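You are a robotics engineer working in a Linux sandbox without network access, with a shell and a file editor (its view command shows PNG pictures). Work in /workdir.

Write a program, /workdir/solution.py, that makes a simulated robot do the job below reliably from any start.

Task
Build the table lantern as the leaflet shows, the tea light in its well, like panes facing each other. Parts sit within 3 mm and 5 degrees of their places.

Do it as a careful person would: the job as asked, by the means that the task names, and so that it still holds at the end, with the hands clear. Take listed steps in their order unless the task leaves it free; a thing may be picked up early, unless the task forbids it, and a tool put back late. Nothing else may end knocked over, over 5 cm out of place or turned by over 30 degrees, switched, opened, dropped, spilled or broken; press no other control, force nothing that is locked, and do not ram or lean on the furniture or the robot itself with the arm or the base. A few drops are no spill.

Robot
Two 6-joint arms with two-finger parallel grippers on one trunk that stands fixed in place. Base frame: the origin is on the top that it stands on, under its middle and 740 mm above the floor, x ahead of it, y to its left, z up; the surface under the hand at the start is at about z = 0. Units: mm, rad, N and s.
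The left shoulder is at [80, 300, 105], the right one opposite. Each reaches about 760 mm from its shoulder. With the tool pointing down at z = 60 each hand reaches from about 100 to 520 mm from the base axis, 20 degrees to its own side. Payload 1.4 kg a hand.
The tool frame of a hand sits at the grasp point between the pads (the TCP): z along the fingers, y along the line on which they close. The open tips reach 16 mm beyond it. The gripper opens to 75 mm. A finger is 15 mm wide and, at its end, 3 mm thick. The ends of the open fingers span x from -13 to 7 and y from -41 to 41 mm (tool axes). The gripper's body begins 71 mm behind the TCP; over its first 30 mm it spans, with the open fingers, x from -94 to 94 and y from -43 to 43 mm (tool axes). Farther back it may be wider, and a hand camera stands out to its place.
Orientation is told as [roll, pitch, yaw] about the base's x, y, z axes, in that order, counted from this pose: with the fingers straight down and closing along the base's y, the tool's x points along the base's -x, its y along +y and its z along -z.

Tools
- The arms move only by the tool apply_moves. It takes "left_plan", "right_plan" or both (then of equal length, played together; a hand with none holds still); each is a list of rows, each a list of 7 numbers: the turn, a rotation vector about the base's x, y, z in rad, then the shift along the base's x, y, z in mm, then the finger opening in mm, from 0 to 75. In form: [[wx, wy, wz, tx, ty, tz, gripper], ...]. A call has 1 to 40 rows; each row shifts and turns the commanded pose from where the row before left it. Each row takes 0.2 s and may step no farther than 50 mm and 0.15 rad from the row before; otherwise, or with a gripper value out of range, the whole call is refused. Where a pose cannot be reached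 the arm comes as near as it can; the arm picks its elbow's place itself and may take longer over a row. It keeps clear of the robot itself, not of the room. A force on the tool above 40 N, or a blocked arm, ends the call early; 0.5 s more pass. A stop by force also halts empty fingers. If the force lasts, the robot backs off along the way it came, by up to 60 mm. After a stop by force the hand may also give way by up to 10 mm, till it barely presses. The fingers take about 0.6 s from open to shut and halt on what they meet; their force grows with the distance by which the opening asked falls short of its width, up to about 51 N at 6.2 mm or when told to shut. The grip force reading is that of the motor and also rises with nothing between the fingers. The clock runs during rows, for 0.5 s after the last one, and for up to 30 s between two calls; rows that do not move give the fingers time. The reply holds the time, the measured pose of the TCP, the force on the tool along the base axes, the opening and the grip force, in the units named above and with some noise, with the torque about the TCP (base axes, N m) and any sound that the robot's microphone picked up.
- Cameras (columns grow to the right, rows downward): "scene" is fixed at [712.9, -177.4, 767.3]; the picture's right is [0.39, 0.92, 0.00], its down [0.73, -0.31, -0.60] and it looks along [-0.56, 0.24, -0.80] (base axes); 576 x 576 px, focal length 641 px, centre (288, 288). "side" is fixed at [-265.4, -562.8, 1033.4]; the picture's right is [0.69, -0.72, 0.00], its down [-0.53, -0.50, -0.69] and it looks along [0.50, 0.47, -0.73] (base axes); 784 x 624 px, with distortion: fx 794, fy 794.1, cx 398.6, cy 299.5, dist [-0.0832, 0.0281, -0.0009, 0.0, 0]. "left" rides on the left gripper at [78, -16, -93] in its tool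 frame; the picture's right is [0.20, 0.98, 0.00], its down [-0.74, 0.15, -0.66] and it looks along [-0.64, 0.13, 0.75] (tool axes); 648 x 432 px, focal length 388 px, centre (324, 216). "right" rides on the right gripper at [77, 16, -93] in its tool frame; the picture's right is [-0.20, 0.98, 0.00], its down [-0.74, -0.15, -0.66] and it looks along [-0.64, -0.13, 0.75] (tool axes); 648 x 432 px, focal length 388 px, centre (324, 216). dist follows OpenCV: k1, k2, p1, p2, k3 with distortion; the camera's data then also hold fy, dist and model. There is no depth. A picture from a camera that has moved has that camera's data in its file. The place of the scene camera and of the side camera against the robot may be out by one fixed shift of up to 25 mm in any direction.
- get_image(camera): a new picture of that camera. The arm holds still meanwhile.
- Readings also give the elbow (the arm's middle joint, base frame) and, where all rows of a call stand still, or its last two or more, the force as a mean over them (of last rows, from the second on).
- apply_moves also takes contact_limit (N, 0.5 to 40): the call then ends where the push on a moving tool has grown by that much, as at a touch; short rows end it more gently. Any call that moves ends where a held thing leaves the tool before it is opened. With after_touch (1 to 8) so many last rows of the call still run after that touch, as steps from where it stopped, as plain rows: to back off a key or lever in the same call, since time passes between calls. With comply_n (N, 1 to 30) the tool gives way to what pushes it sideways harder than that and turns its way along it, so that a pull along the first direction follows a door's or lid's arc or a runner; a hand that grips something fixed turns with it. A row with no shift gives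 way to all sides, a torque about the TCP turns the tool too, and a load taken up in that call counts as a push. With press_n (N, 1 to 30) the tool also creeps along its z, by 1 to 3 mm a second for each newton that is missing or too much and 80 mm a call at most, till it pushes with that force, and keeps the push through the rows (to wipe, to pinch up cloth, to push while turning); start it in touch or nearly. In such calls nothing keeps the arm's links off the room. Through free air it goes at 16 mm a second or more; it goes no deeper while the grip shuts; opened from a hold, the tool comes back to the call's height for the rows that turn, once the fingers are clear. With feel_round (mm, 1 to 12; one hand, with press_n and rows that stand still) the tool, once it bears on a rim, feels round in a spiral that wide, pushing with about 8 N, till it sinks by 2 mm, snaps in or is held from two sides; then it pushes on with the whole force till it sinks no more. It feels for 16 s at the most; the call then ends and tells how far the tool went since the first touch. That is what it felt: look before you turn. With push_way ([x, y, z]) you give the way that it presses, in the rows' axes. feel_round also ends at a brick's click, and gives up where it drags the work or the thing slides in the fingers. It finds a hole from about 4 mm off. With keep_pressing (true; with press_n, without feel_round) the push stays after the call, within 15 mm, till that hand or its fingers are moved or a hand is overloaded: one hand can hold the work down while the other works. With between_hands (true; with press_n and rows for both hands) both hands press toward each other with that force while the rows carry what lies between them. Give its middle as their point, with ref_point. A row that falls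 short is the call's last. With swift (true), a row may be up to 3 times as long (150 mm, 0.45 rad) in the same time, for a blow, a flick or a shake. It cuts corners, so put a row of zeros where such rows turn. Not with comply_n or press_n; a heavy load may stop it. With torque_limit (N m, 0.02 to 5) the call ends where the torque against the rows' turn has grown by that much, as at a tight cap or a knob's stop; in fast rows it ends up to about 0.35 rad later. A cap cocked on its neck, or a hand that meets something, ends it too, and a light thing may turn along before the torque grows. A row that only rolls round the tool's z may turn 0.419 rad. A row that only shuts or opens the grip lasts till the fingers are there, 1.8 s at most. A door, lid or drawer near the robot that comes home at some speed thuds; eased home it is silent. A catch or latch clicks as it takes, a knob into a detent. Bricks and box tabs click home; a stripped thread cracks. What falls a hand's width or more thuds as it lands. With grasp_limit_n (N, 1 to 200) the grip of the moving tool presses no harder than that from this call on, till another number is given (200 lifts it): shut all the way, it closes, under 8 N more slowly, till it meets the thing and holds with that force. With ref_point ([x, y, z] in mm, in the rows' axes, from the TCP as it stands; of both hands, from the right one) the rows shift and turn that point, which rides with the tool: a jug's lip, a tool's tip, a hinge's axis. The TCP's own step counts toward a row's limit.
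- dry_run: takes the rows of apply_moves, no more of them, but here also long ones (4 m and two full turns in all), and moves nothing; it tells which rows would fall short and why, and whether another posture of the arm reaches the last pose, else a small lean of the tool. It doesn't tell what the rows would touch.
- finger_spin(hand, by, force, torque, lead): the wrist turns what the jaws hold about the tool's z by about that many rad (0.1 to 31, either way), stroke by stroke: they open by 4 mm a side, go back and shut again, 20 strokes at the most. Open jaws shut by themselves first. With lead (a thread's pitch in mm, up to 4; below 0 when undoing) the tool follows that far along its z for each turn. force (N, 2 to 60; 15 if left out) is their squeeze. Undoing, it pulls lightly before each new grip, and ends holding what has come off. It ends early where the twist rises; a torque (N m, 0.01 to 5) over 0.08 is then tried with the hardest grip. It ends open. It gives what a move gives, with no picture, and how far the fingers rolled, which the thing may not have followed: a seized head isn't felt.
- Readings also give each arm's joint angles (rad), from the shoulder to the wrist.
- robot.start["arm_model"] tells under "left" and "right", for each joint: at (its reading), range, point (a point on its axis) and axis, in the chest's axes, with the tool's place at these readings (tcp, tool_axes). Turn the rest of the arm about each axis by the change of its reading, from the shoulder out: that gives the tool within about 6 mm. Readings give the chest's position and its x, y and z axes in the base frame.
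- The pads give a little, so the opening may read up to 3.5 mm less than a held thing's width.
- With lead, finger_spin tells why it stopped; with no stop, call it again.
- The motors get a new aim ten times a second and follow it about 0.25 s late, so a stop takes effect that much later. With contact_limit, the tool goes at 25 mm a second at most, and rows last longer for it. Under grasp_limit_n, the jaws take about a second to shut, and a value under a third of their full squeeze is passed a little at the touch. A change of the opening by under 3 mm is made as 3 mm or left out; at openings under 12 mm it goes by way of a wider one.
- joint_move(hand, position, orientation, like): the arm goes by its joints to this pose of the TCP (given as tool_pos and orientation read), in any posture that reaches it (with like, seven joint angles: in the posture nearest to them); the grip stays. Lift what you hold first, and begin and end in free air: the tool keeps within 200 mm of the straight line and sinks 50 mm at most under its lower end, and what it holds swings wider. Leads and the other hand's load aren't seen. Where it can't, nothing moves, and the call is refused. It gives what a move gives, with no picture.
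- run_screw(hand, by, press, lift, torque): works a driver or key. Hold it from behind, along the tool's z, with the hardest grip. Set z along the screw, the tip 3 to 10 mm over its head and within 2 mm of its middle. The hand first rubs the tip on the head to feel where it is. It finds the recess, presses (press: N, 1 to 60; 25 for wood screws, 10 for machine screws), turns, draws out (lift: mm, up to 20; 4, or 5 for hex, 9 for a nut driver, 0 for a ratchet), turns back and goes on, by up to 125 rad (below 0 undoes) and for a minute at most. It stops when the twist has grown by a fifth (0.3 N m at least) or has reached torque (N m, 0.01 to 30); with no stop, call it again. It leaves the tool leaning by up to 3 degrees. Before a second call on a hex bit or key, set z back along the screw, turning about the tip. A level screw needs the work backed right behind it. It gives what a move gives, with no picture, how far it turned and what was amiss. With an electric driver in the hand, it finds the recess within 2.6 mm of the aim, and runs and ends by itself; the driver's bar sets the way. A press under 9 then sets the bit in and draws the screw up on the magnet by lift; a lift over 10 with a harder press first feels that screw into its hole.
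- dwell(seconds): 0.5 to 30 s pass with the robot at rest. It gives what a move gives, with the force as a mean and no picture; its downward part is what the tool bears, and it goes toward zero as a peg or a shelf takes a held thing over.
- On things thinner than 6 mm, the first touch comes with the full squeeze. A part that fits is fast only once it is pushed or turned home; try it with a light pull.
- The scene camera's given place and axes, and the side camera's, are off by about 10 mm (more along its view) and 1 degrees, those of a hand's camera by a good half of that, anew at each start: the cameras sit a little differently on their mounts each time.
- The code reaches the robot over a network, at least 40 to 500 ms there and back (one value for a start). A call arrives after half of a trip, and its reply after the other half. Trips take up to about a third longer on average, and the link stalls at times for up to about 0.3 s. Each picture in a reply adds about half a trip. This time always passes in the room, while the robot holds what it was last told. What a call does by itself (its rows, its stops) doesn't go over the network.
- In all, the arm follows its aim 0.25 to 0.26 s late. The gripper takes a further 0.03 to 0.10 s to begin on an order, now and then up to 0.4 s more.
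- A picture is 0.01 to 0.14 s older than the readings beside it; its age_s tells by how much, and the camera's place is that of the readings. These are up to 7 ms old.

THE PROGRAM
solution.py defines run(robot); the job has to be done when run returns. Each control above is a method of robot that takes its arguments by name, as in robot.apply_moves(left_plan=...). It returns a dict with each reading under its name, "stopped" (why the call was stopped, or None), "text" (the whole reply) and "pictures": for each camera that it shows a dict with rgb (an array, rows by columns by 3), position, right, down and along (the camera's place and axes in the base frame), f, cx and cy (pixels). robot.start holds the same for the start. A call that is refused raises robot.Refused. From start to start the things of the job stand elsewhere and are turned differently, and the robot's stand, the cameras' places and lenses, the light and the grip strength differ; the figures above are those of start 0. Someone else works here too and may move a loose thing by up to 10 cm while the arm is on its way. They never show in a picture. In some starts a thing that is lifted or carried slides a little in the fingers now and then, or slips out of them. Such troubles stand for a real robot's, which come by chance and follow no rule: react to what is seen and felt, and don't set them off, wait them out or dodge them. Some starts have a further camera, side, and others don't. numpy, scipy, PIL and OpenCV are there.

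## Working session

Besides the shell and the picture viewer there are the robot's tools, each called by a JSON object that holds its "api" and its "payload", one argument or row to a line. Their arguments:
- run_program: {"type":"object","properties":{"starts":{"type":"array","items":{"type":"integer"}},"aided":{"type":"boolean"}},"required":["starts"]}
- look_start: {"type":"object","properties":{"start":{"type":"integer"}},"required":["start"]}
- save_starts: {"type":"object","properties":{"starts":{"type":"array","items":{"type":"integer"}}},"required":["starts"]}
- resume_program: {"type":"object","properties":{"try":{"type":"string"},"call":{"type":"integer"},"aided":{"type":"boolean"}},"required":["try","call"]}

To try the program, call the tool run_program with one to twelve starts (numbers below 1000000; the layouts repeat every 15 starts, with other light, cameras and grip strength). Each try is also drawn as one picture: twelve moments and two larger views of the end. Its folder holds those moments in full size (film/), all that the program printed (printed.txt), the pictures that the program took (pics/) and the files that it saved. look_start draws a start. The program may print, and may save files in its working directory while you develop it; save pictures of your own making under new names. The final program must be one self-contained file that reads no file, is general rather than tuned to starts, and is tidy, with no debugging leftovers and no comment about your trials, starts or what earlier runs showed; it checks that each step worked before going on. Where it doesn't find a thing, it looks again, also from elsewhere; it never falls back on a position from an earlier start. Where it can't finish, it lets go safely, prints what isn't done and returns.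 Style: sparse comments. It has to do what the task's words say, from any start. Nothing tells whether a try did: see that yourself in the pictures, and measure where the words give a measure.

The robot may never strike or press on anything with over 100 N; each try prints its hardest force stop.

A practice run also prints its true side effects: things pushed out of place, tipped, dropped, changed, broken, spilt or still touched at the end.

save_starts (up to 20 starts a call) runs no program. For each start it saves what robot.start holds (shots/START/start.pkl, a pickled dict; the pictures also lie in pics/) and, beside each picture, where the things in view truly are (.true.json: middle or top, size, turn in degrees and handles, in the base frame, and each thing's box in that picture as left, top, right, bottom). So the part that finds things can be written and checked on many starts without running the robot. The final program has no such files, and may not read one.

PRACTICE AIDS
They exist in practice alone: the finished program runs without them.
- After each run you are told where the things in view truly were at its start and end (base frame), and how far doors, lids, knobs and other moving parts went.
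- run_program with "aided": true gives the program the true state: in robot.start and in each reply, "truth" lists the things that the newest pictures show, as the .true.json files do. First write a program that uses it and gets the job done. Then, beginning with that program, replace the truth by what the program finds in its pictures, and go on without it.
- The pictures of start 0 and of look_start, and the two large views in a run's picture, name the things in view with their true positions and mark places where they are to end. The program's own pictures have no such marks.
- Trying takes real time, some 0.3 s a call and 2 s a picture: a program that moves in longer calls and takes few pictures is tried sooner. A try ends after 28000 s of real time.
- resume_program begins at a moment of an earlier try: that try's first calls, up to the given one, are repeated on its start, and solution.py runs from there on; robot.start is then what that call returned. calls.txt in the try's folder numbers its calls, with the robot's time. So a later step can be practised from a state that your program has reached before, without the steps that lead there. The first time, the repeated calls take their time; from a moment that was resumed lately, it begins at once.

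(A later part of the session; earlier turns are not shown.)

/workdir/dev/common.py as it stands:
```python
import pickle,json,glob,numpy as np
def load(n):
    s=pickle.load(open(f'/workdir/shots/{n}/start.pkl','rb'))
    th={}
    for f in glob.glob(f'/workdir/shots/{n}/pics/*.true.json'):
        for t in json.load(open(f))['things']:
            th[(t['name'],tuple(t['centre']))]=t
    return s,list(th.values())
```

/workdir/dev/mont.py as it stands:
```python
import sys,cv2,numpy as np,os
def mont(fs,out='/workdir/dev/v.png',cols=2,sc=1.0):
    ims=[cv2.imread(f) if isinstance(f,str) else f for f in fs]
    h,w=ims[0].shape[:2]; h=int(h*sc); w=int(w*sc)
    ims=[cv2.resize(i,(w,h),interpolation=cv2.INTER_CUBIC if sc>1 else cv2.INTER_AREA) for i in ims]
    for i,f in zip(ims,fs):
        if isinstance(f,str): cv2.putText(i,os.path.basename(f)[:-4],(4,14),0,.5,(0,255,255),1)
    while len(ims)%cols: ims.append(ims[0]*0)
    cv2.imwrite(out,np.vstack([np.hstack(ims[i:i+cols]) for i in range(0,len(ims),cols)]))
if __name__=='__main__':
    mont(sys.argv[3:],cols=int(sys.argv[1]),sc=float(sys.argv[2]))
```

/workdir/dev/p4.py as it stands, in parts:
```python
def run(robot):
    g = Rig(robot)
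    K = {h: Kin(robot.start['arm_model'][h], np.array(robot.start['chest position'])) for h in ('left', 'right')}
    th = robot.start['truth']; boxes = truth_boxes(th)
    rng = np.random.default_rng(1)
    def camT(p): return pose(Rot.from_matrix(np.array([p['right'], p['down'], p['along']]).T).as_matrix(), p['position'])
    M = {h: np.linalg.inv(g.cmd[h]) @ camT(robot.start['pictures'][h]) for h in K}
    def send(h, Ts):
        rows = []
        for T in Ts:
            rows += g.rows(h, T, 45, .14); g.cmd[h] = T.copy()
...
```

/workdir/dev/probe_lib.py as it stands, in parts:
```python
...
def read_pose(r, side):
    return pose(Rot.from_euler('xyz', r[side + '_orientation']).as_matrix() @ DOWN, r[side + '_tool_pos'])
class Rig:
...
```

View /workdir/dev/v.png

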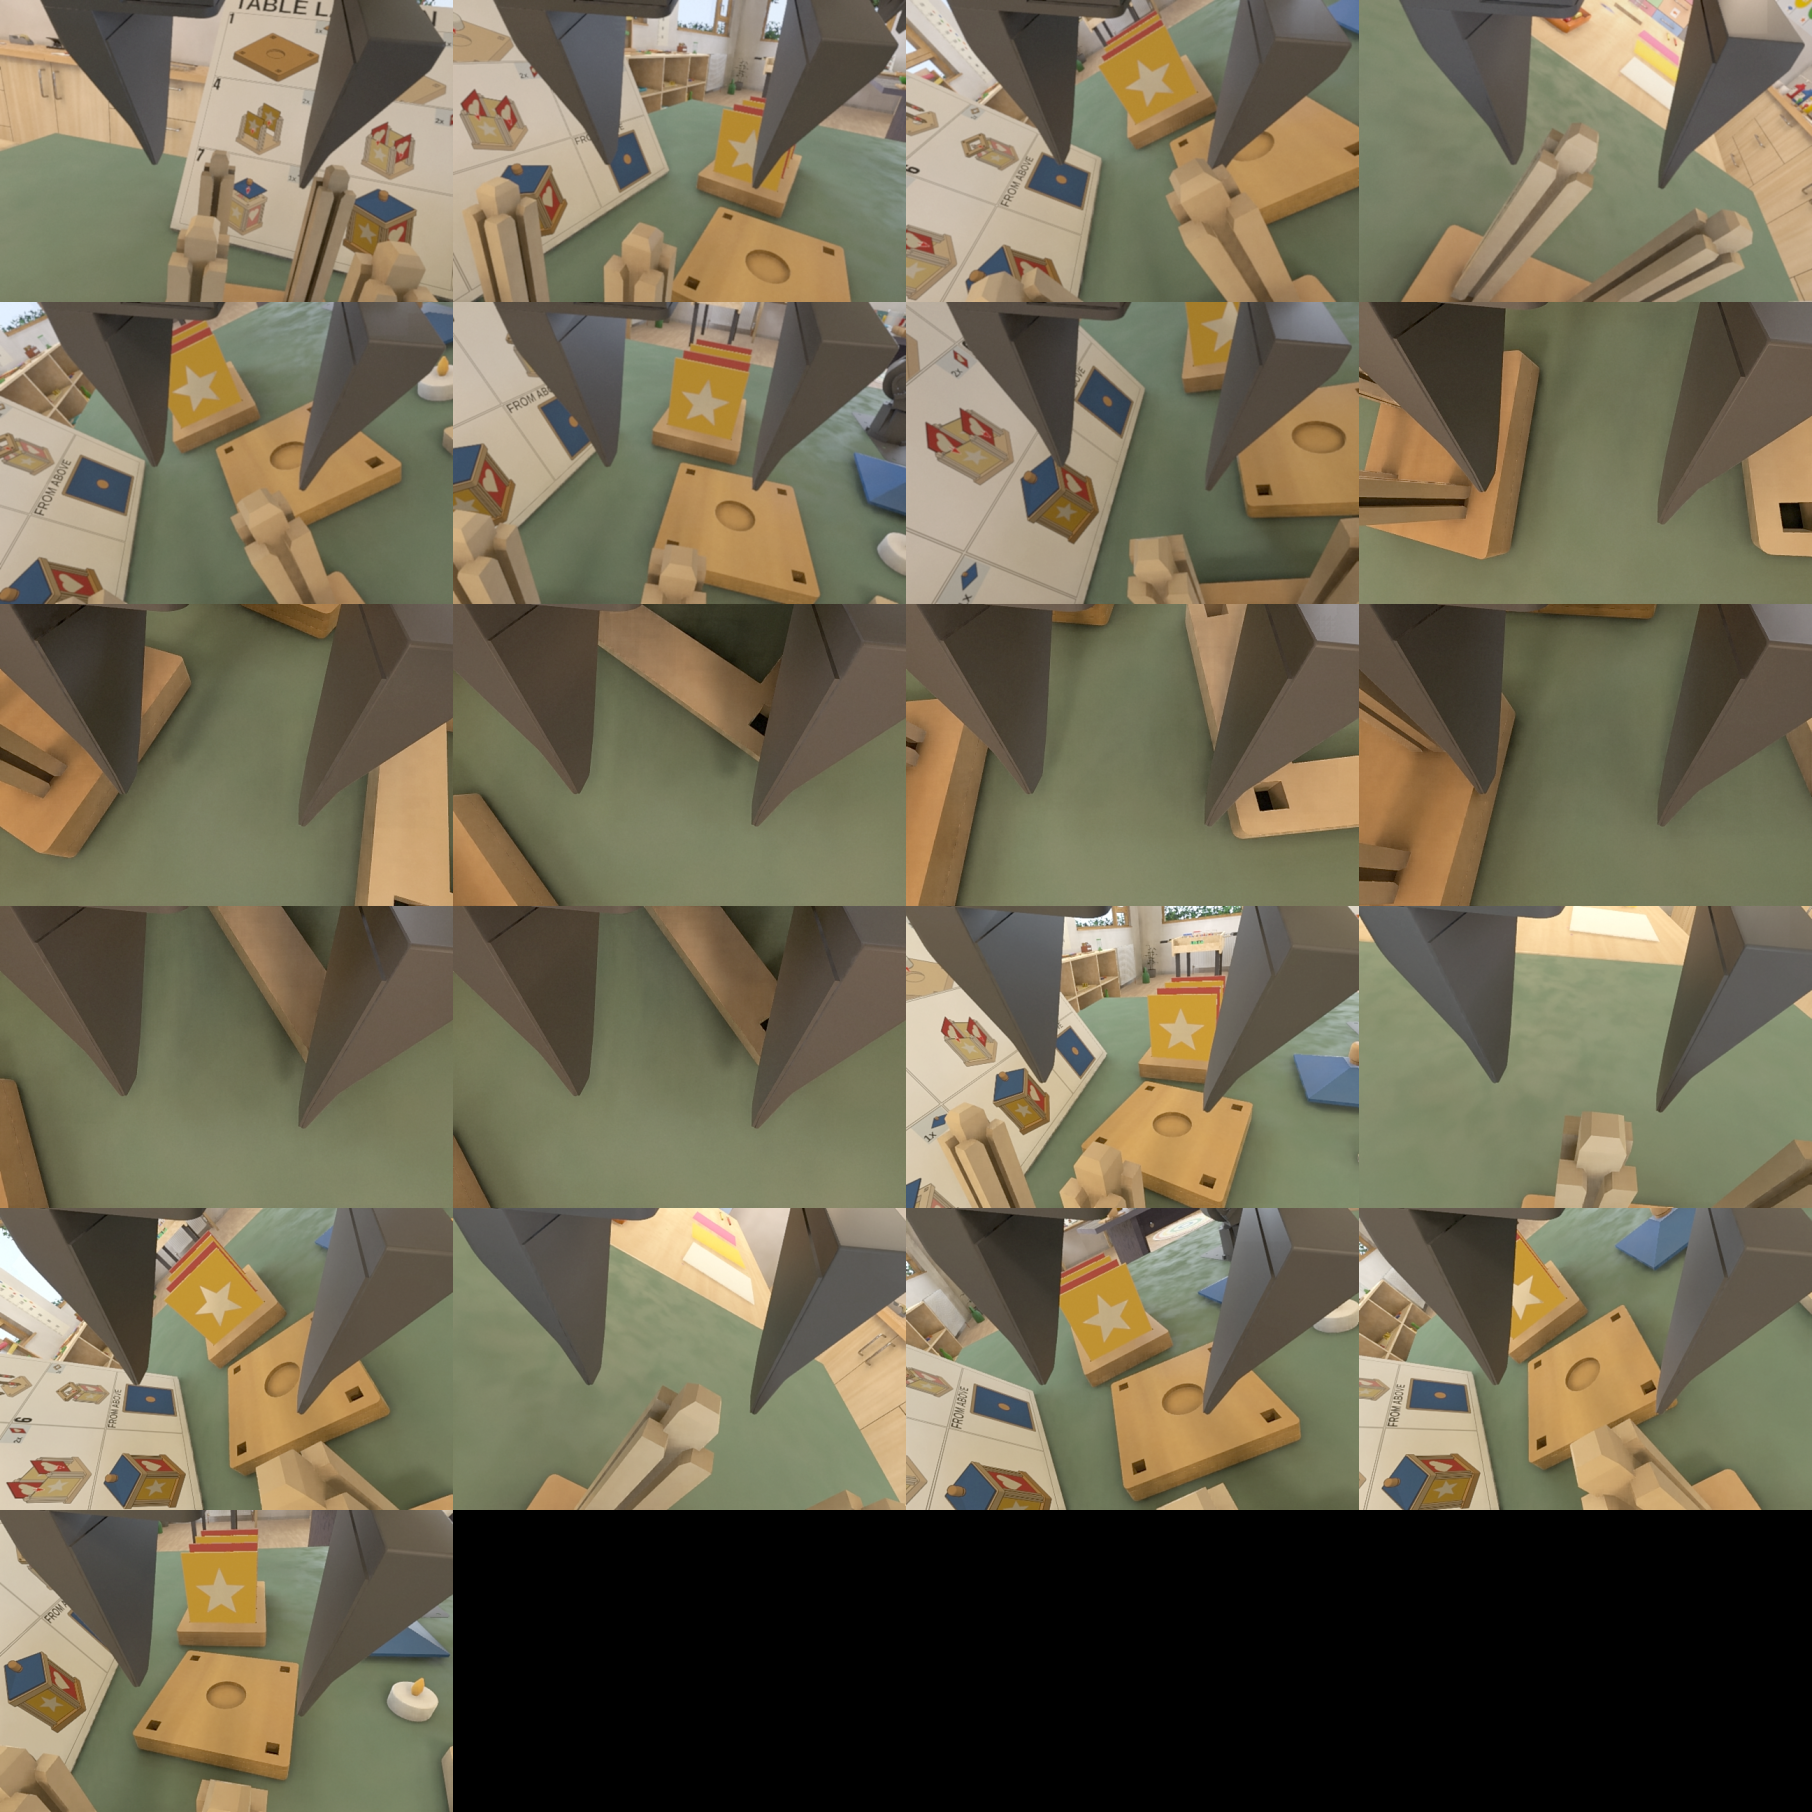

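```bash
cd /workdir/dev; python3 -c "
import pickle,numpy as np,cv2
from mont import mont
std=None
for s in (3,10,8):
    L=pickle.load(open(f'../runs/006_start{s}/log.pkl','rb'))
    std=set(L[1][1])
    for i,(tag,r) in enumerate(L):
        if tag=='m':
            for k in set(r)-std:
                if 'allow' not in k: print(s,i,k,r[k], r['left_joint angles'] if i<90 else r['right_joint angles'])
ims=[]
for s,ks in ((3,[1,2,3,4,6]),(8,[1,3])):
    L=[r for t,r in pickle.load(open(f'../runs/006_start{s}/log.pkl','rb')) if t=='grooved post']
    ims+=[L[k]['pictures']['left']['rgb'][::-1,::-1,::-1] for k in ks]
cs=[(0,60,300),(0,270,370),(1,420,280),(2,300,225),(3,380,320),(4,360,372),(5,345,345),(6,335,300)]
mont([cv2.normalize(ims[i][y-60:y+60,x-60:x+60].copy(),None,0,255,cv2.NORM_MINMAX) for i,x,y in cs],cols=4,sc=3.6)
"
```

```text
3 2 left_mean force [-1.95, -1.79, -1.01] [-0.869, 0.017, 0.0, 1.904, 1.222, 1.566, -0.003]
3 2 right_mean force [-0.07, 0.15, 0.16] [-0.869, 0.017, 0.0, 1.904, 1.222, 1.566, -0.003]
3 4 left_mean force [-1.02, -1.22, -0.87] [-0.869, 0.017, 0.0, 1.904, 1.22, 1.566, -0.002]
3 4 right_mean force [0.02, -0.1, -0.08] [-0.869, 0.017, 0.0, 1.904, 1.22, 1.566, -0.002]
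3 6 left_mean force [-1.76, -2.45, -1.35] [-0.869, 0.021, 0.0, 1.902, 1.223, 1.567, 0.0]
3 6 right_mean force [0.07, -0.2, -0.1] [-0.869, 0.021, 0.0, 1.902, 1.223, 1.567, 0.0]
3 8 left_mean force [-0.97, -1.12, -0.99] [-0.867, 0.021, 0.0, 1.902, 1.22, 1.567, 0.0]
3 8 right_mean force [0.16, 0.18, -0.19] [-0.867, 0.021, 0.0, 1.902, 1.22, 1.567, 0.0]
3 12 left_mean force [0.13, 0.31, -1.27] [-0.403, -0.536, 0.0, 1.751, 1.246, 1.646, 0.089]
3 12 right_mean force [-2.0, 2.37, -1.29] [-0.403, -0.536, 0.0, 1.751, 1.246, 1.646, 0.089]
3 14 left_mean force [-0.19, 0.38, -1.15] [-0.403, -0.536, 0.0, 1.751, 1.246, 1.646, 0.089]
3 14 right_mean force [-1.5, 2.45, -1.11] [-0.403, -0.536, 0.0, 1.751, 1.246, 1.646, 0.089]
3 16 left_mean force [-0.24, 0.46, -1.38] [-0.403, -0.536, 0.0, 1.751, 1.246, 1.646, 0.089]
3 16 right_mean force [-0.87, 1.51, -0.83] [-0.403, -0.536, 0.0, 1.751, 1.246, 1.646, 0.089]
3 18 left_mean force [-0.12, 0.39, -1.0] [-0.403, -0.536, 0.0, 1.751, 1.246, 1.646, 0.089]
3 18 right_mean force [-1.79, 2.12, -1.64] [-0.403, -0.536, 0.0, 1.751, 1.246, 1.646, 0.089]
3 57 left hand out of reach, approached as far as the arm can row 15 (row 15: the arm would meet the robot's body; short by 6.0 mm and 0.0 rad) [0.922, -0.737, 0.0, 2.356, 1.199, 1.541, 0.105]
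10 2 left_mean force [-1.03, -1.47, -0.66] [-0.874, 0.021, 0.0, 1.902, 1.216, 1.564, -0.012]
10 2 right_mean force [0.46, 0.25, 0.22] [-0.874, 0.021, 0.0, 1.902, 1.216, 1.564, -0.012]
10 4 left_mean force [-1.33, -1.91, -0.6] [-0.874, 0.026, 0.0, 1.901, 1.218, 1.566, -0.007]
10 4 right_mean force [0.27, -0.04, 0.12] [-0.874, 0.026, 0.0, 1.901, 1.218, 1.566, -0.007]
10 6 left_mean force [0.22, 0.29, -0.11] [-0.874, 0.026, 0.0, 1.901, 1.216, 1.566, -0.007]
10 6 right_mean force [0.05, 0.0, 0.12] [-0.874, 0.026, 0.0, 1.901, 1.216, 1.566, -0.007]
10 8 left_mean force [-1.34, -1.75, -0.59] [-0.874, 0.026, 0.0, 1.901, 1.216, 1.567, -0.005]
10 8 right_mean force [-0.09, 0.13, -0.02] [-0.874, 0.026, 0.0, 1.901, 1.216, 1.567, -0.005]
10 12 left_mean force [-0.65, 1.28, -2.22] [-0.394, -0.55, 0.0, 1.772, 1.237, 1.651, 0.094]
10 12 right_mean force [-2.07, 2.86, -1.3] [-0.394, -0.55, 0.0, 1.772, 1.237, 1.651, 0.094]
10 14 left_mean force [-0.51, 1.2, -2.12] [-0.394, -0.55, 0.0, 1.772, 1.237, 1.651, 0.094]
10 14 right_mean force [-1.63, 3.08, -1.32] [-0.394, -0.55, 0.0, 1.772, 1.237, 1.651, 0.094]
10 16 left_mean force [-0.67, 1.09, -2.26] [-0.394, -0.55, 0.0, 1.772, 1.237, 1.651, 0.094]
10 16 right_mean force [-0.7, 1.71, -0.88] [-0.394, -0.55, 0.0, 1.772, 1.237, 1.651, 0.094]
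10 18 left_mean force [-0.52, 1.26, -2.24] [-0.394, -0.55, 0.0, 1.772, 1.237, 1.651, 0.094]
10 18 right_mean force [-1.6, 2.69, -1.31] [-0.394, -0.55, 0.0, 1.772, 1.237, 1.651, 0.094]
10 61 left hand out of reach, approached as far as the arm can row 20 (row 20: the arm would meet the robot's body; short by 3.0 mm and 0.07 rad) [1.045, -0.625, 0.0, 2.307, 1.286, 1.44, -0.028]
10 63 left hand out of reach, approached as far as the arm can row 10 (row 10: the arm would meet the robot's body; short by 2.0 mm and 0.052 rad) [1.033, -0.637, 0.0, 2.325, 1.37, 1.541, 0.424]
10 65 left hand out of reach, approached as far as the arm can row 7 (row 7: joint 4 at its end (1 is at the shoulder); short by 8.0 mm and 0.017 rad) [1.016, -0.421, 0.0, 1.95, 1.525, 1.539, 0.18]
10 84 left hand out of reach, approached as far as the arm can row 6 (row 6: the arm would meet the robot's body; short by 6.0 mm and 0.035 rad) [0.291, -0.449, 0.0, 2.222, 1.456, 1.347, -0.162]
10 86 left hand out of reach, approached as far as the arm can row 6 (row 6: joint 4 at its end (1 is at the shoulder); short by 8.0 mm and 0.035 rad) [0.846, -0.298, 0.0, 1.939, 1.525, 1.571, -0.01]
10 124 right hand out of reach, approached as far as the arm can row 13 (row 13: the arm would meet the robot's body; short by 5.0 mm and 0.017 rad) [1.227, -0.625, 0.0, 2.309, 1.22, 1.803, -0.108]
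10 146 right hand out of reach, approached as far as the arm can row 12 (row 12: joint 4 at its end (1 is at the shoulder); short by 7.0 mm and 0.017 rad) [0.361, 0.18, 0.0, 1.342, 1.527, 1.361, -0.702]
10 149 right hand out of reach, approached as far as the arm can row 15 (row 15: joint 4 at its end (1 is at the shoulder); short by 8.0 mm and 0.035 rad) [0.408, -0.379, 0.0, 1.445, 1.529, 1.997, 0.614]
8 2 left_mean force [-1.64, -2.61, -1.06] [-0.873, 0.019, 0.0, 1.908, 1.218, 1.567, -0.009]
8 2 right_mean force [-0.15, 0.49, -0.53] [-0.873, 0.019, 0.0, 1.908, 1.218, 1.567, -0.009]
8 4 left_mean force [-1.52, -1.93, -0.99] [-0.871, 0.019, 0.0, 1.908, 1.218, 1.571, -0.005]
8 4 right_mean force [-0.04, 0.18, -0.07] [-0.871, 0.019, 0.0, 1.908, 1.218, 1.571, -0.005]
8 6 left_mean force [-1.04, -2.56, -0.78] [-0.873, 0.026, 0.0, 1.902, 1.218, 1.571, -0.005]
8 6 right_mean force [-0.05, 0.26, -0.23] [-0.873, 0.026, 0.0, 1.902, 1.218, 1.571, -0.005]
8 8 left_mean force [0.52, -0.28, -0.05] [-0.878, 0.026, 0.0, 1.902, 1.216, 1.569, -0.005]
8 8 right_mean force [-0.27, 0.17, -0.34] [-0.878, 0.026, 0.0, 1.902, 1.216, 1.569, -0.005]
8 12 left_mean force [-0.63, 1.21, -2.46] [-0.4, -0.545, 0.0, 1.765, 1.237, 1.644, 0.094]
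8 12 right_mean force [-1.93, 2.51, -1.4] [-0.4, -0.545, 0.0, 1.765, 1.237, 1.644, 0.094]
8 14 left_mean force [-0.43, 1.08, -2.42] [-0.4, -0.545, 0.0, 1.765, 1.237, 1.644, 0.094]
8 14 right_mean force [-0.53, 1.06, -0.57] [-0.4, -0.545, 0.0, 1.765, 1.237, 1.644, 0.094]
8 16 left_mean force [-0.65, 1.07, -2.22] [-0.4, -0.545, 0.0, 1.765, 1.237, 1.644, 0.094]
8 16 right_mean force [-1.48, 2.42, -1.29] [-0.4, -0.545, 0.0, 1.765, 1.237, 1.644, 0.094]
8 18 left_mean force [-0.85, 1.37, -2.28] [-0.4, -0.545, 0.0, 1.765, 1.237, 1.644, 0.094]
8 18 right_mean force [-1.43, 2.41, -1.11] [-0.4, -0.545, 0.0, 1.765, 1.237, 1.644, 0.094]
8 59 left hand out of reach, approached as far as the arm can row 5 (row 5: the arm would meet the robot's body; short by 2.0 mm and 0.052 rad) [0.731, -0.321, 0.0, 2.337, 1.016, 1.306, -0.195]
8 126 right hand out of reach, approached as far as the arm can row 6 (row 6: the arm would meet the robot's body; short by 7.0 mm and 0.105 rad) [0.583, -0.565, 0.0, 2.327, 1.274, 1.339, -0.548]
8 128 right hand out of reach, approached as far as the arm can row 8 (row 8: the arm would meet the robot's body; short by 2.0 mm and 0.052 rad) [0.857, -0.494, 0.0, 2.283, 1.414, 1.477, -0.593]
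8 132 right hand out of reach, approached as far as the arm can row 16 (row 16: joint 4 at its end (1 is at the shoulder); short by 3.0 mm and 0.07 rad) [-0.145, 0.251, 0.0, 1.548, 1.529, 1.426, -0.904]
8 137 right hand out of reach, approached as far as the arm can row 10 (row 10: joint 4 at its end (1 is at the shoulder); short by 4.0 mm and 0.035 rad) [0.199, 0.286, 0.0, 1.459, 1.527, 1.466, -0.562]
8 141 right hand out of reach, approached as far as the arm can row 11 (row 11: joint 4 at its end (1 is at the shoulder); short by 3.0 mm and 0.017 rad) [0.223, 0.372, 0.0, 1.442, 1.517, 1.627, -1.573]
```

View /workdir/dev/v.png

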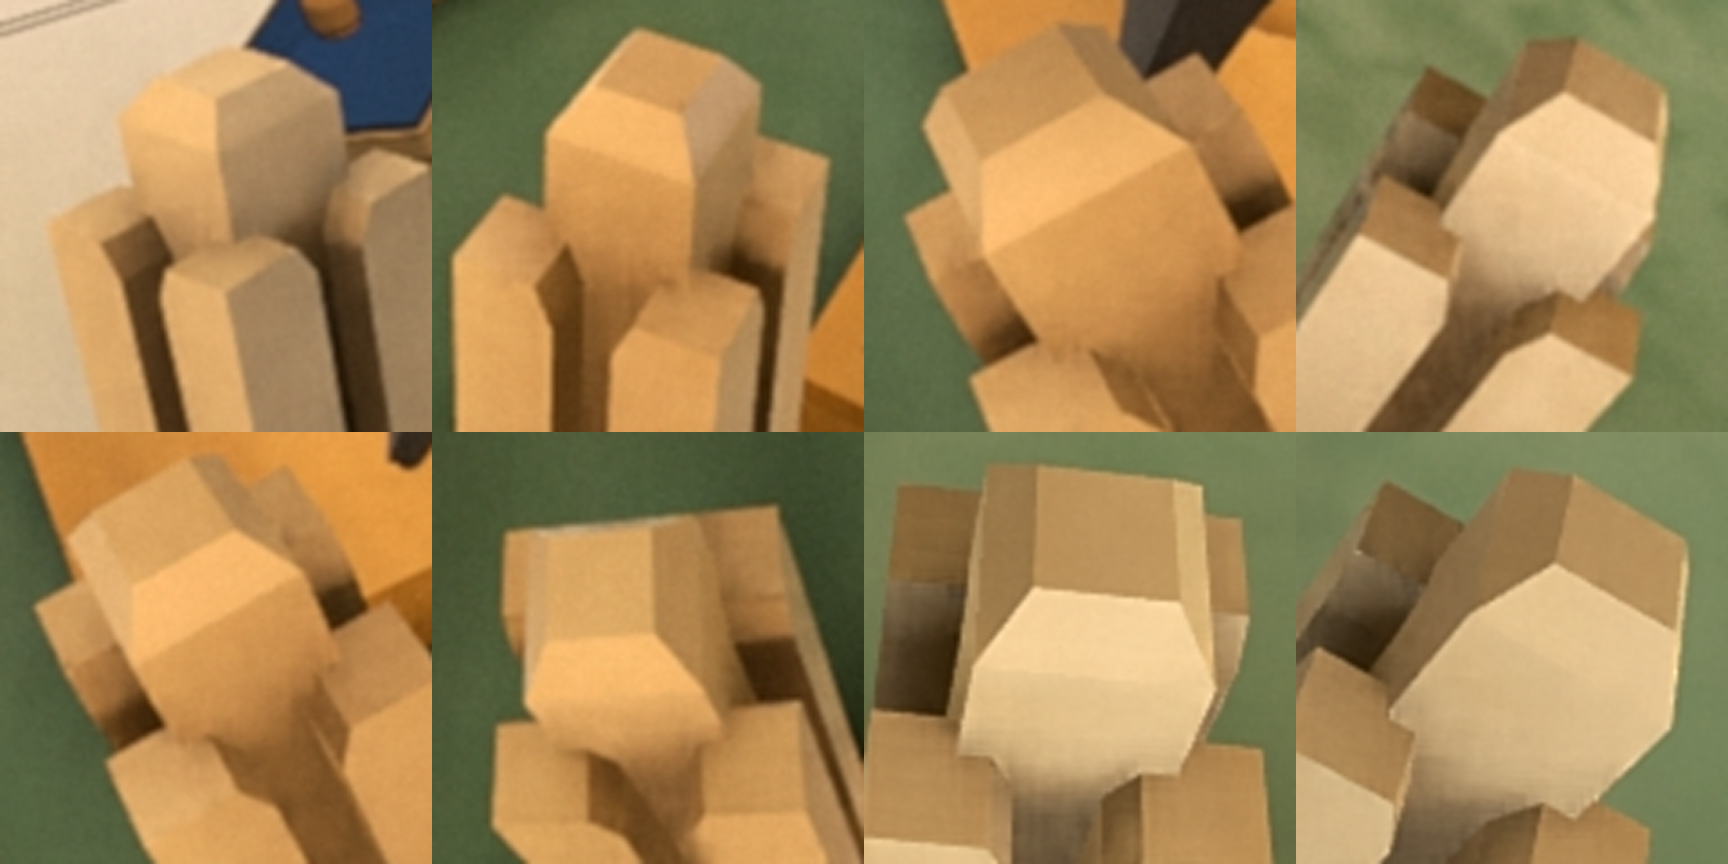

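```bash
cd /workdir/dev; python3 -c "
import pickle,numpy as np,cv2
from mont import mont
L=[r for t,r in pickle.load(open(f'../runs/006_start8/log.pkl','rb')) if t=='gap']
ims=[]
for r in [L[4],L[6]]:
    i=list(r['pictures'].values())[0]['rgb'][...,::-1]
    i=np.clip(255*(i/150)**.8,0,255).astype('uint8')
    i=cv2.resize(i[140:],None,fx=2.5,fy=2.5,interpolation=cv2.INTER_CUBIC)
    for x in range(0,648,50):
        for y in range(150,432,50):
            cv2.drawMarker(i,(int(x*2.5+.75),int((y-140)*2.5+.75)),(0,255,255),0,6)
            if x==0: cv2.putText(i,str(y),(5,int((y-140)*2.5)),0,.45,(0,255,255))
        cv2.putText(i,str(x),(int(x*2.5),14),0,.45,(0,255,255))
    ims.append(i)
mont(ims,cols=1)
"
```

```text
(no output)
```

View /workdir/dev/v.png

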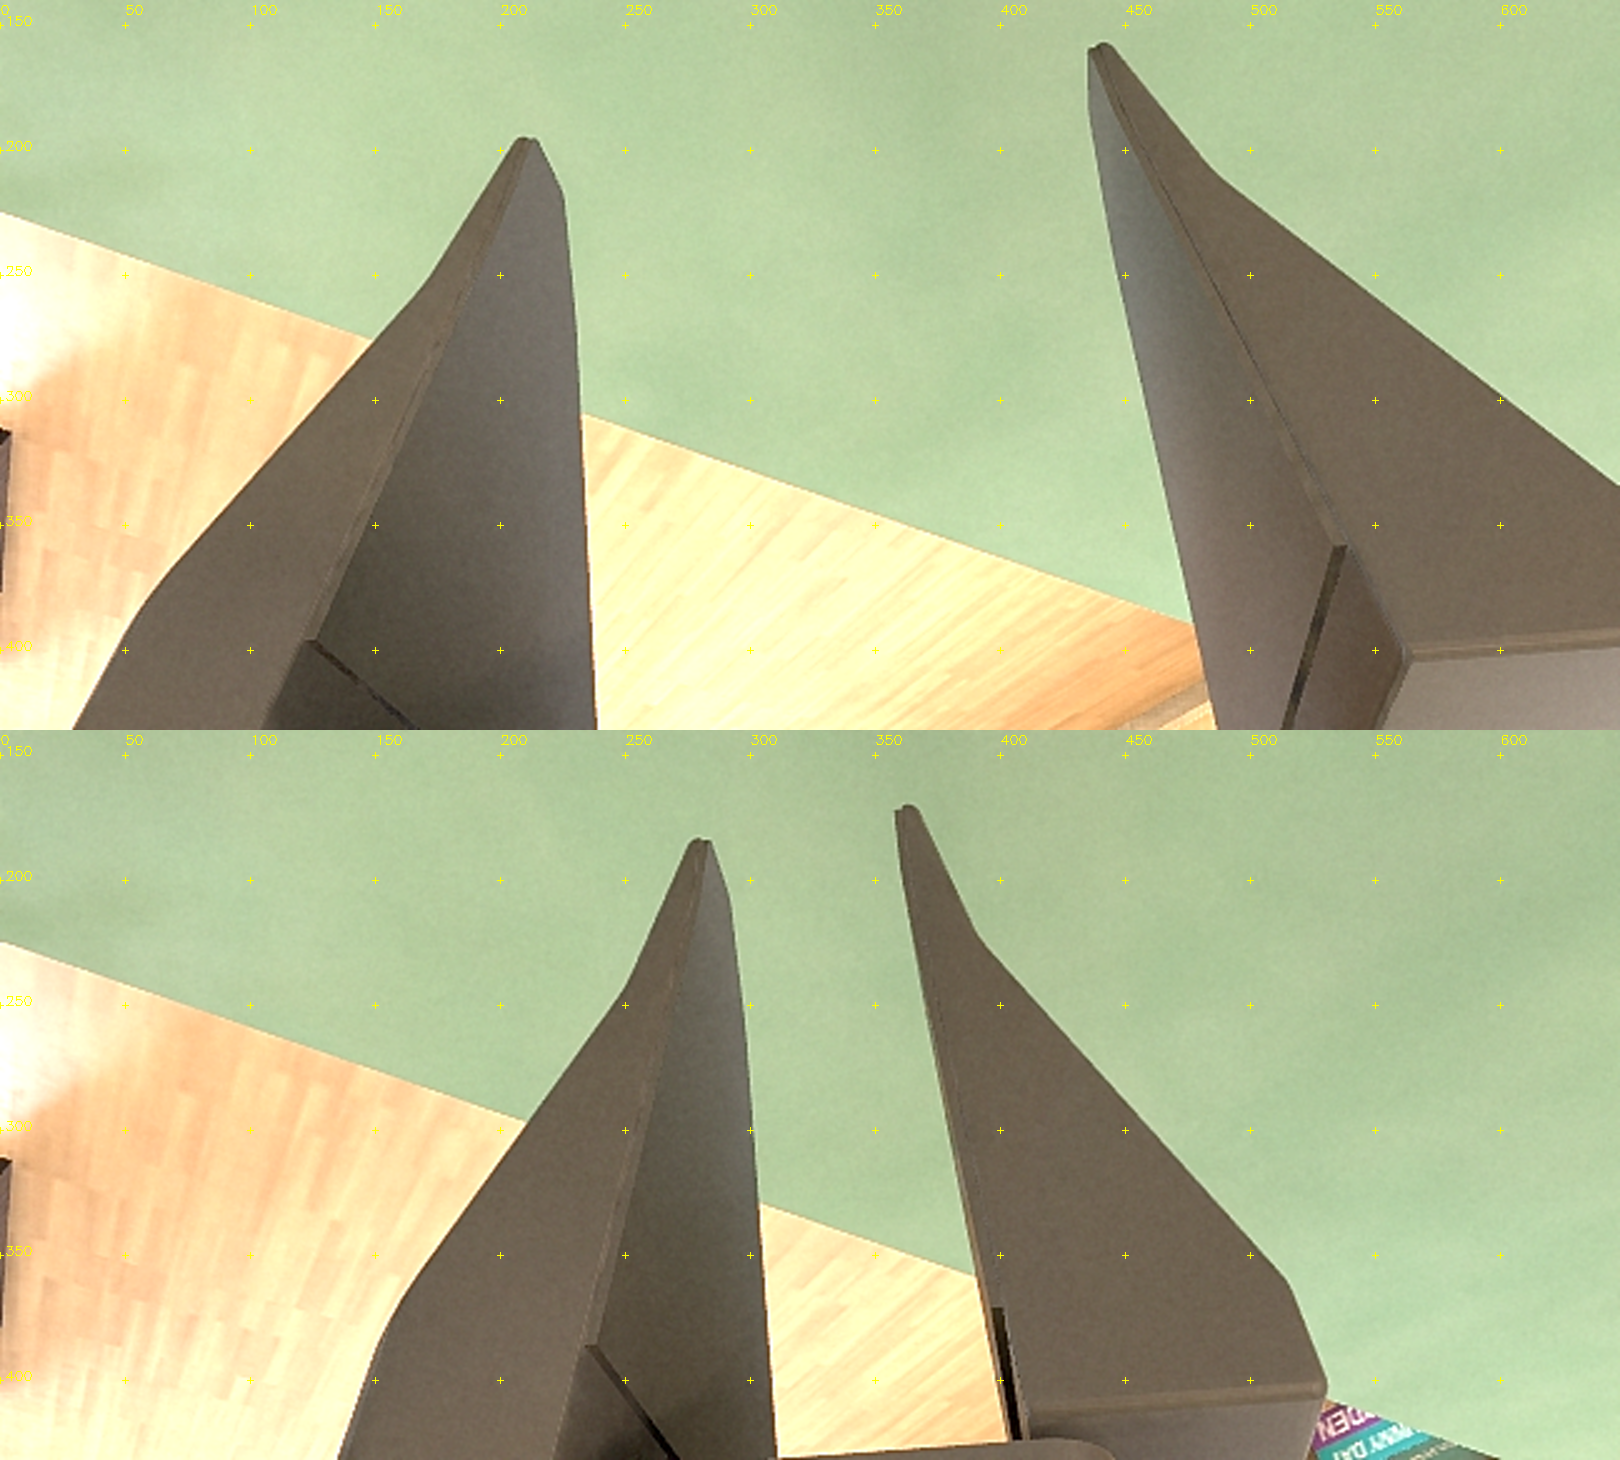

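```bash
cd /workdir/dev; mkdir -p src; cat > src/a_geom.py <<'E'
"""Builds the table lantern: tea light, four posts, star panes, heart panes, top frame, roof.

The hand cameras match 3D edge models of the parts. One Kalman filter holds the poses of all parts
and the errors of both arms, and every part is steered into its seat from that estimate.
"""
import itertools

import cv2
import numpy as np
from scipy.spatial import ConvexHull
from scipy.spatial.transform import Rotation

HANDS = ("left", "right")
SIDE = {"left": 1.0, "right": -1.0}
OTHER = {"left": "right", "right": "left"}
JOINTS = [0, 1, 3, 4, 5, 6]
DOWN = np.diag([-1.0, 1.0, -1.0])
DEG = np.pi / 180
RNG = np.random.default_rng(0)
norm = np.linalg.norm


class Failed(Exception):
    """A step could not be done."""


# ---------------------------------------------------------------- poses

def rot(v):
    return Rotation.from_rotvec(v).as_matrix()


def rotvec(R):
    return Rotation.from_matrix(R).as_rotvec()


def pose(R, p):
    T = np.eye(4)
    T[:3, :3], T[:3, 3] = R, p
    return T


def place(x=0.0, y=0.0, z=0.0, yaw=0.0):
    return pose(rot([0, 0, yaw]), [x, y, z])


def inv(T):
    return pose(T[:3, :3].T, -T[:3, :3].T @ T[:3, 3])


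def apply(T, P):
    return np.asarray(P) @ T[:3, :3].T + T[:3, 3]


def nudge(v):
    """Pose of a small motion [rotation vector, shift]."""
    return pose(rot(v[:3]), v[3:])


def between(A, B):
    """Motion from A to B in A's axes."""
    D = inv(A) @ B
    return np.r_[rotvec(D[:3, :3]), D[:3, 3]]


def adjoint(T):
    R = T[:3, :3]
    return np.block([[R, np.zeros((3, 3))], [np.cross(T[:3, 3], R.T).T, R]])


def yaw_of(T):
    return np.arctan2(T[1, 0], T[0, 0])


def tilt_of(T):
    return np.arccos(np.clip(T[2, 2], -1, 1))


def tool_axes(heading, lean, roll=0.0):
    return rot([0, 0, heading]) @ rot([0, -lean, 0]) @ rot([0, 0, roll]) @ DOWN


def spread(turn, shift):
    """Covariance of a pose from standard deviations in degrees and mm."""
    return np.diag(np.r_[np.ones(3) * turn * DEG, np.ones(3) * shift] ** 2)


def ramp(x, low, high):
    return np.clip((x - low) / (high - low), 0, 1)


E
cat > tri.py <<'E'
exec(open('src/a_geom.py').read())
import pickle
from scipy.optimize import least_squares
np.set_printoptions(precision=2,suppress=True,linewidth=200)
L=pickle.load(open('../runs/006_start8/log.pkl','rb'));s=L[0][1]
def camT(p): return pose(Rotation.from_matrix(np.array([p['right'], p['down'], p['along']]).T).as_matrix(), p['position'])
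def rp(r,h): return pose(Rotation.from_euler('xyz', r[h + '_orientation']).as_matrix() @ DOWN, r[h + '_tool_pos'])
for h in HANDS:
    M=inv(rp(s,h))@camT(s['pictures'][h]);print(M[:3,3],repr(rotvec(M[:3,:3]).round(4).tolist()))
print([L[i-1][1]['right_finger_gap'] for i,(t,r) in enumerate(L) if t=='gap'])
pts={'tipin':[(537,140), (1088,48), (710,842), (895,811)],'tipout':[(520,138), (1109,44), (694,840), (915,806)],'tipfar':[(564,198), (1088,103), (730,900),None],
'knee':[(432,276), (1216,174), (626,988), (979,938)],'shoulder':[(143,603), None, (396,1308), (1289,1283)],'padend':[(313,639), (1337,545), (591,1345), (994,1308)],'basein':[None, (1410,660), None, (1027,1412)]}
cf=[(-1,37.5),(1,37.5),(-1,12.5),(1,12.5)]
def px(u,k): return np.array([(u[0]-.75)/2.5,(u[1]-730*(k>1)-.75)/2.5+140])
def res(x):
    C=inv(place(0,x[0],0)@M);r=[]
    for j,v in enumerate(pts.values()):
        P=x[1+3*j:4+3*j]
        for k,u in enumerate(v):
            if u: 
                Q=apply(C,[P[0],cf[k][0]*(cf[k][1]+P[1]),P[2]]);r+=list(387.8*Q[:2]/Q[2]+[323.5,215.5]-px(u,k))
    return r
o=least_squares(res,np.zeros(22));print(o.x[0],np.std(o.fun))
for j,k in enumerate(pts):print(k,o.x[1+3*j:4+3*j])
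C=place(0,o.x[0],0)@M
for u,k in (((597,728),0),((582,415),0),((1219,728),1),((778,1455),2),((415,728),0)):
    d=C[:3,:3]@np.r_[(px(u,k)-[323.5,215.5])/387.8,1];t=(cf[k][0]*(cf[k][1]+.7)-C[1,3])/d[1];print(C[:3,3]+t*d)
d=C[:3,:3]@np.r_[(px((1328,1388),3)-[323.5,215.5])/387.8,1];t=(o.x[19]-C[0,3])/d[0];print(C[:3,3]+t*d-[0,12.5,0])
E
python3 tri.py
```

```text
[ 78.51 -15.05 -92.73] [-0.6008, -0.4889, 1.3025]
[ 77.01  15.22 -93.46] [-0.5174, -0.6341, 1.6888]
[75.0, 75.0, 75.0, 75.0, 75.0, 50.1, 24.9, 0.0]
1.1880509243718342 3.487004261300793
tipin [ 2.57  0.19 12.63]
tipout [ 2.38  2.86 13.56]
tipfar [-7.58  0.22 12.77]
knee [  2.37   8.01 -13.35]
shoulder [ -1.81  27.33 -50.81]
padend [  5.19   3.34 -57.45]
basein [  5.06   4.51 -65.56]
[-50.6  -38.2  -44.58]
[-28.47 -38.2  -11.22]
[-49.65  38.2  -50.51]
[-47.35 -13.2  -47.21]
[ -9.15 -38.2  -59.15]
[  5.06  24.48 -65.31]
```

```bash
cd /workdir/dev; sed -i 's/C=inv(place(0,x\[0\],0)@M)/C=inv(nudge(np.array([x[22],0,x[23],0,x[0],0]))@M)/; s/np.zeros(22));print(o.x\[0\],/np.zeros(24));print(o.x[[0,22,23]],o.fun,/; s/^C=place(0,o.x\[0\],0)@M/C=nudge(np.array([o.x[22],0,o.x[23],0,o.x[0],0]))@M/' tri.py; cat >> tri.py <<'E'
from common import load
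ims=[]
for n in range(20):
    s,_=load(n);o=[]
    for h in HANDS:
        M=inv(rp(s,h))@camT(s['pictures'][h]);o+=[M[:3,3],rotvec(M[:3,:3])/DEG]
    if n<8:print(*o)
    ims.append(np.hstack([s['pictures'][h]['rgb'] for h in HANDS]))
cv2.imwrite('v.png',np.clip(np.mean(ims,0)[...,::-1]*1.6,0,255))
E
python3 tri.py
```

```text
[ 78.51 -15.05 -92.73] [-0.6008, -0.4889, 1.3025]
[ 77.01  15.22 -93.46] [-0.5174, -0.6341, 1.6888]
[75.0, 75.0, 75.0, 75.0, 75.0, 50.1, 24.9, 0.0]
[ 0.79  0.02 -0.01] [ -0.42  -1.67   2.07   1.76   1.56  -1.13  -0.37   0.48   0.    -1.03   1.56   0.96   0.83  -0.41  -0.51   0.12  -0.95  -3.45   1.64   4.71   1.26  -1.9   -0.75   0.99   0.36   1.11   1.32  -2.11
   0.43  -0.24   3.75   4.98  -4.73   7.71  -2.51 -10.43   0.05  -3.42  -0.61   4.02  -1.43  -1.91   0.18   0.88  -0.    -0.07   0.     0.07] 2.6709468593201406
tipin [ 4.73 -0.52  9.57]
tipout [ 4.62  2.04 10.38]
tipfar [-4.51 -0.86  8.81]
knee [  3.16   7.72 -14.14]
shoulder [ -3.22  28.18 -50.49]
padend [  3.31   4.18 -56.46]
basein [  5.01   5.55 -64.8 ]
[-53.13 -38.2  -44.59]
[-28.88 -38.2  -11.99]
[-43.17  38.2  -51.8 ]
[-51.61 -13.2  -45.99]
[-10.99 -38.2  -59.41]
[  5.01  25.57 -64.38]
[ 78.71 -14.8  -92.82] [-34.35 -27.97  74.72] [ 76.88  15.3  -93.1 ] [-29.47 -36.27  96.85]
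[ 78.45 -14.96 -93.04] [-34.27 -27.99  74.74] [ 77.04  15.14 -92.93] [-29.46 -36.35  96.74]
[ 78.49 -14.98 -93.12] [-34.4  -28.02  74.81] [ 76.9   15.03 -93.35] [-29.55 -36.3   96.9 ]
[ 78.33 -15.15 -92.52] [-34.33 -27.8   74.61] [ 77.18  15.1  -93.1 ] [-29.61 -36.2   96.74]
[ 78.49 -15.02 -92.69] [-34.3  -27.95  74.57] [ 77.13  15.21 -93.26] [-29.47 -36.23  96.75]
[ 78.36 -15.1  -92.94] [-34.32 -27.85  74.72] [ 76.89  15.23 -93.09] [-29.48 -36.18  96.83]
[ 78.53 -14.93 -92.83] [-34.41 -27.9   74.69] [ 76.99  15.23 -93.13] [-29.47 -36.16  96.77]
[ 78.29 -14.61 -92.16] [-34.36 -27.93  74.88] [ 76.85  15.34 -93.02] [-29.43 -36.17  96.93][ WARN:0@1.556] global loadsave.cpp:1063 imwrite_ Unsupported depth image for selected encoder is fallbacked to CV_8U.
```

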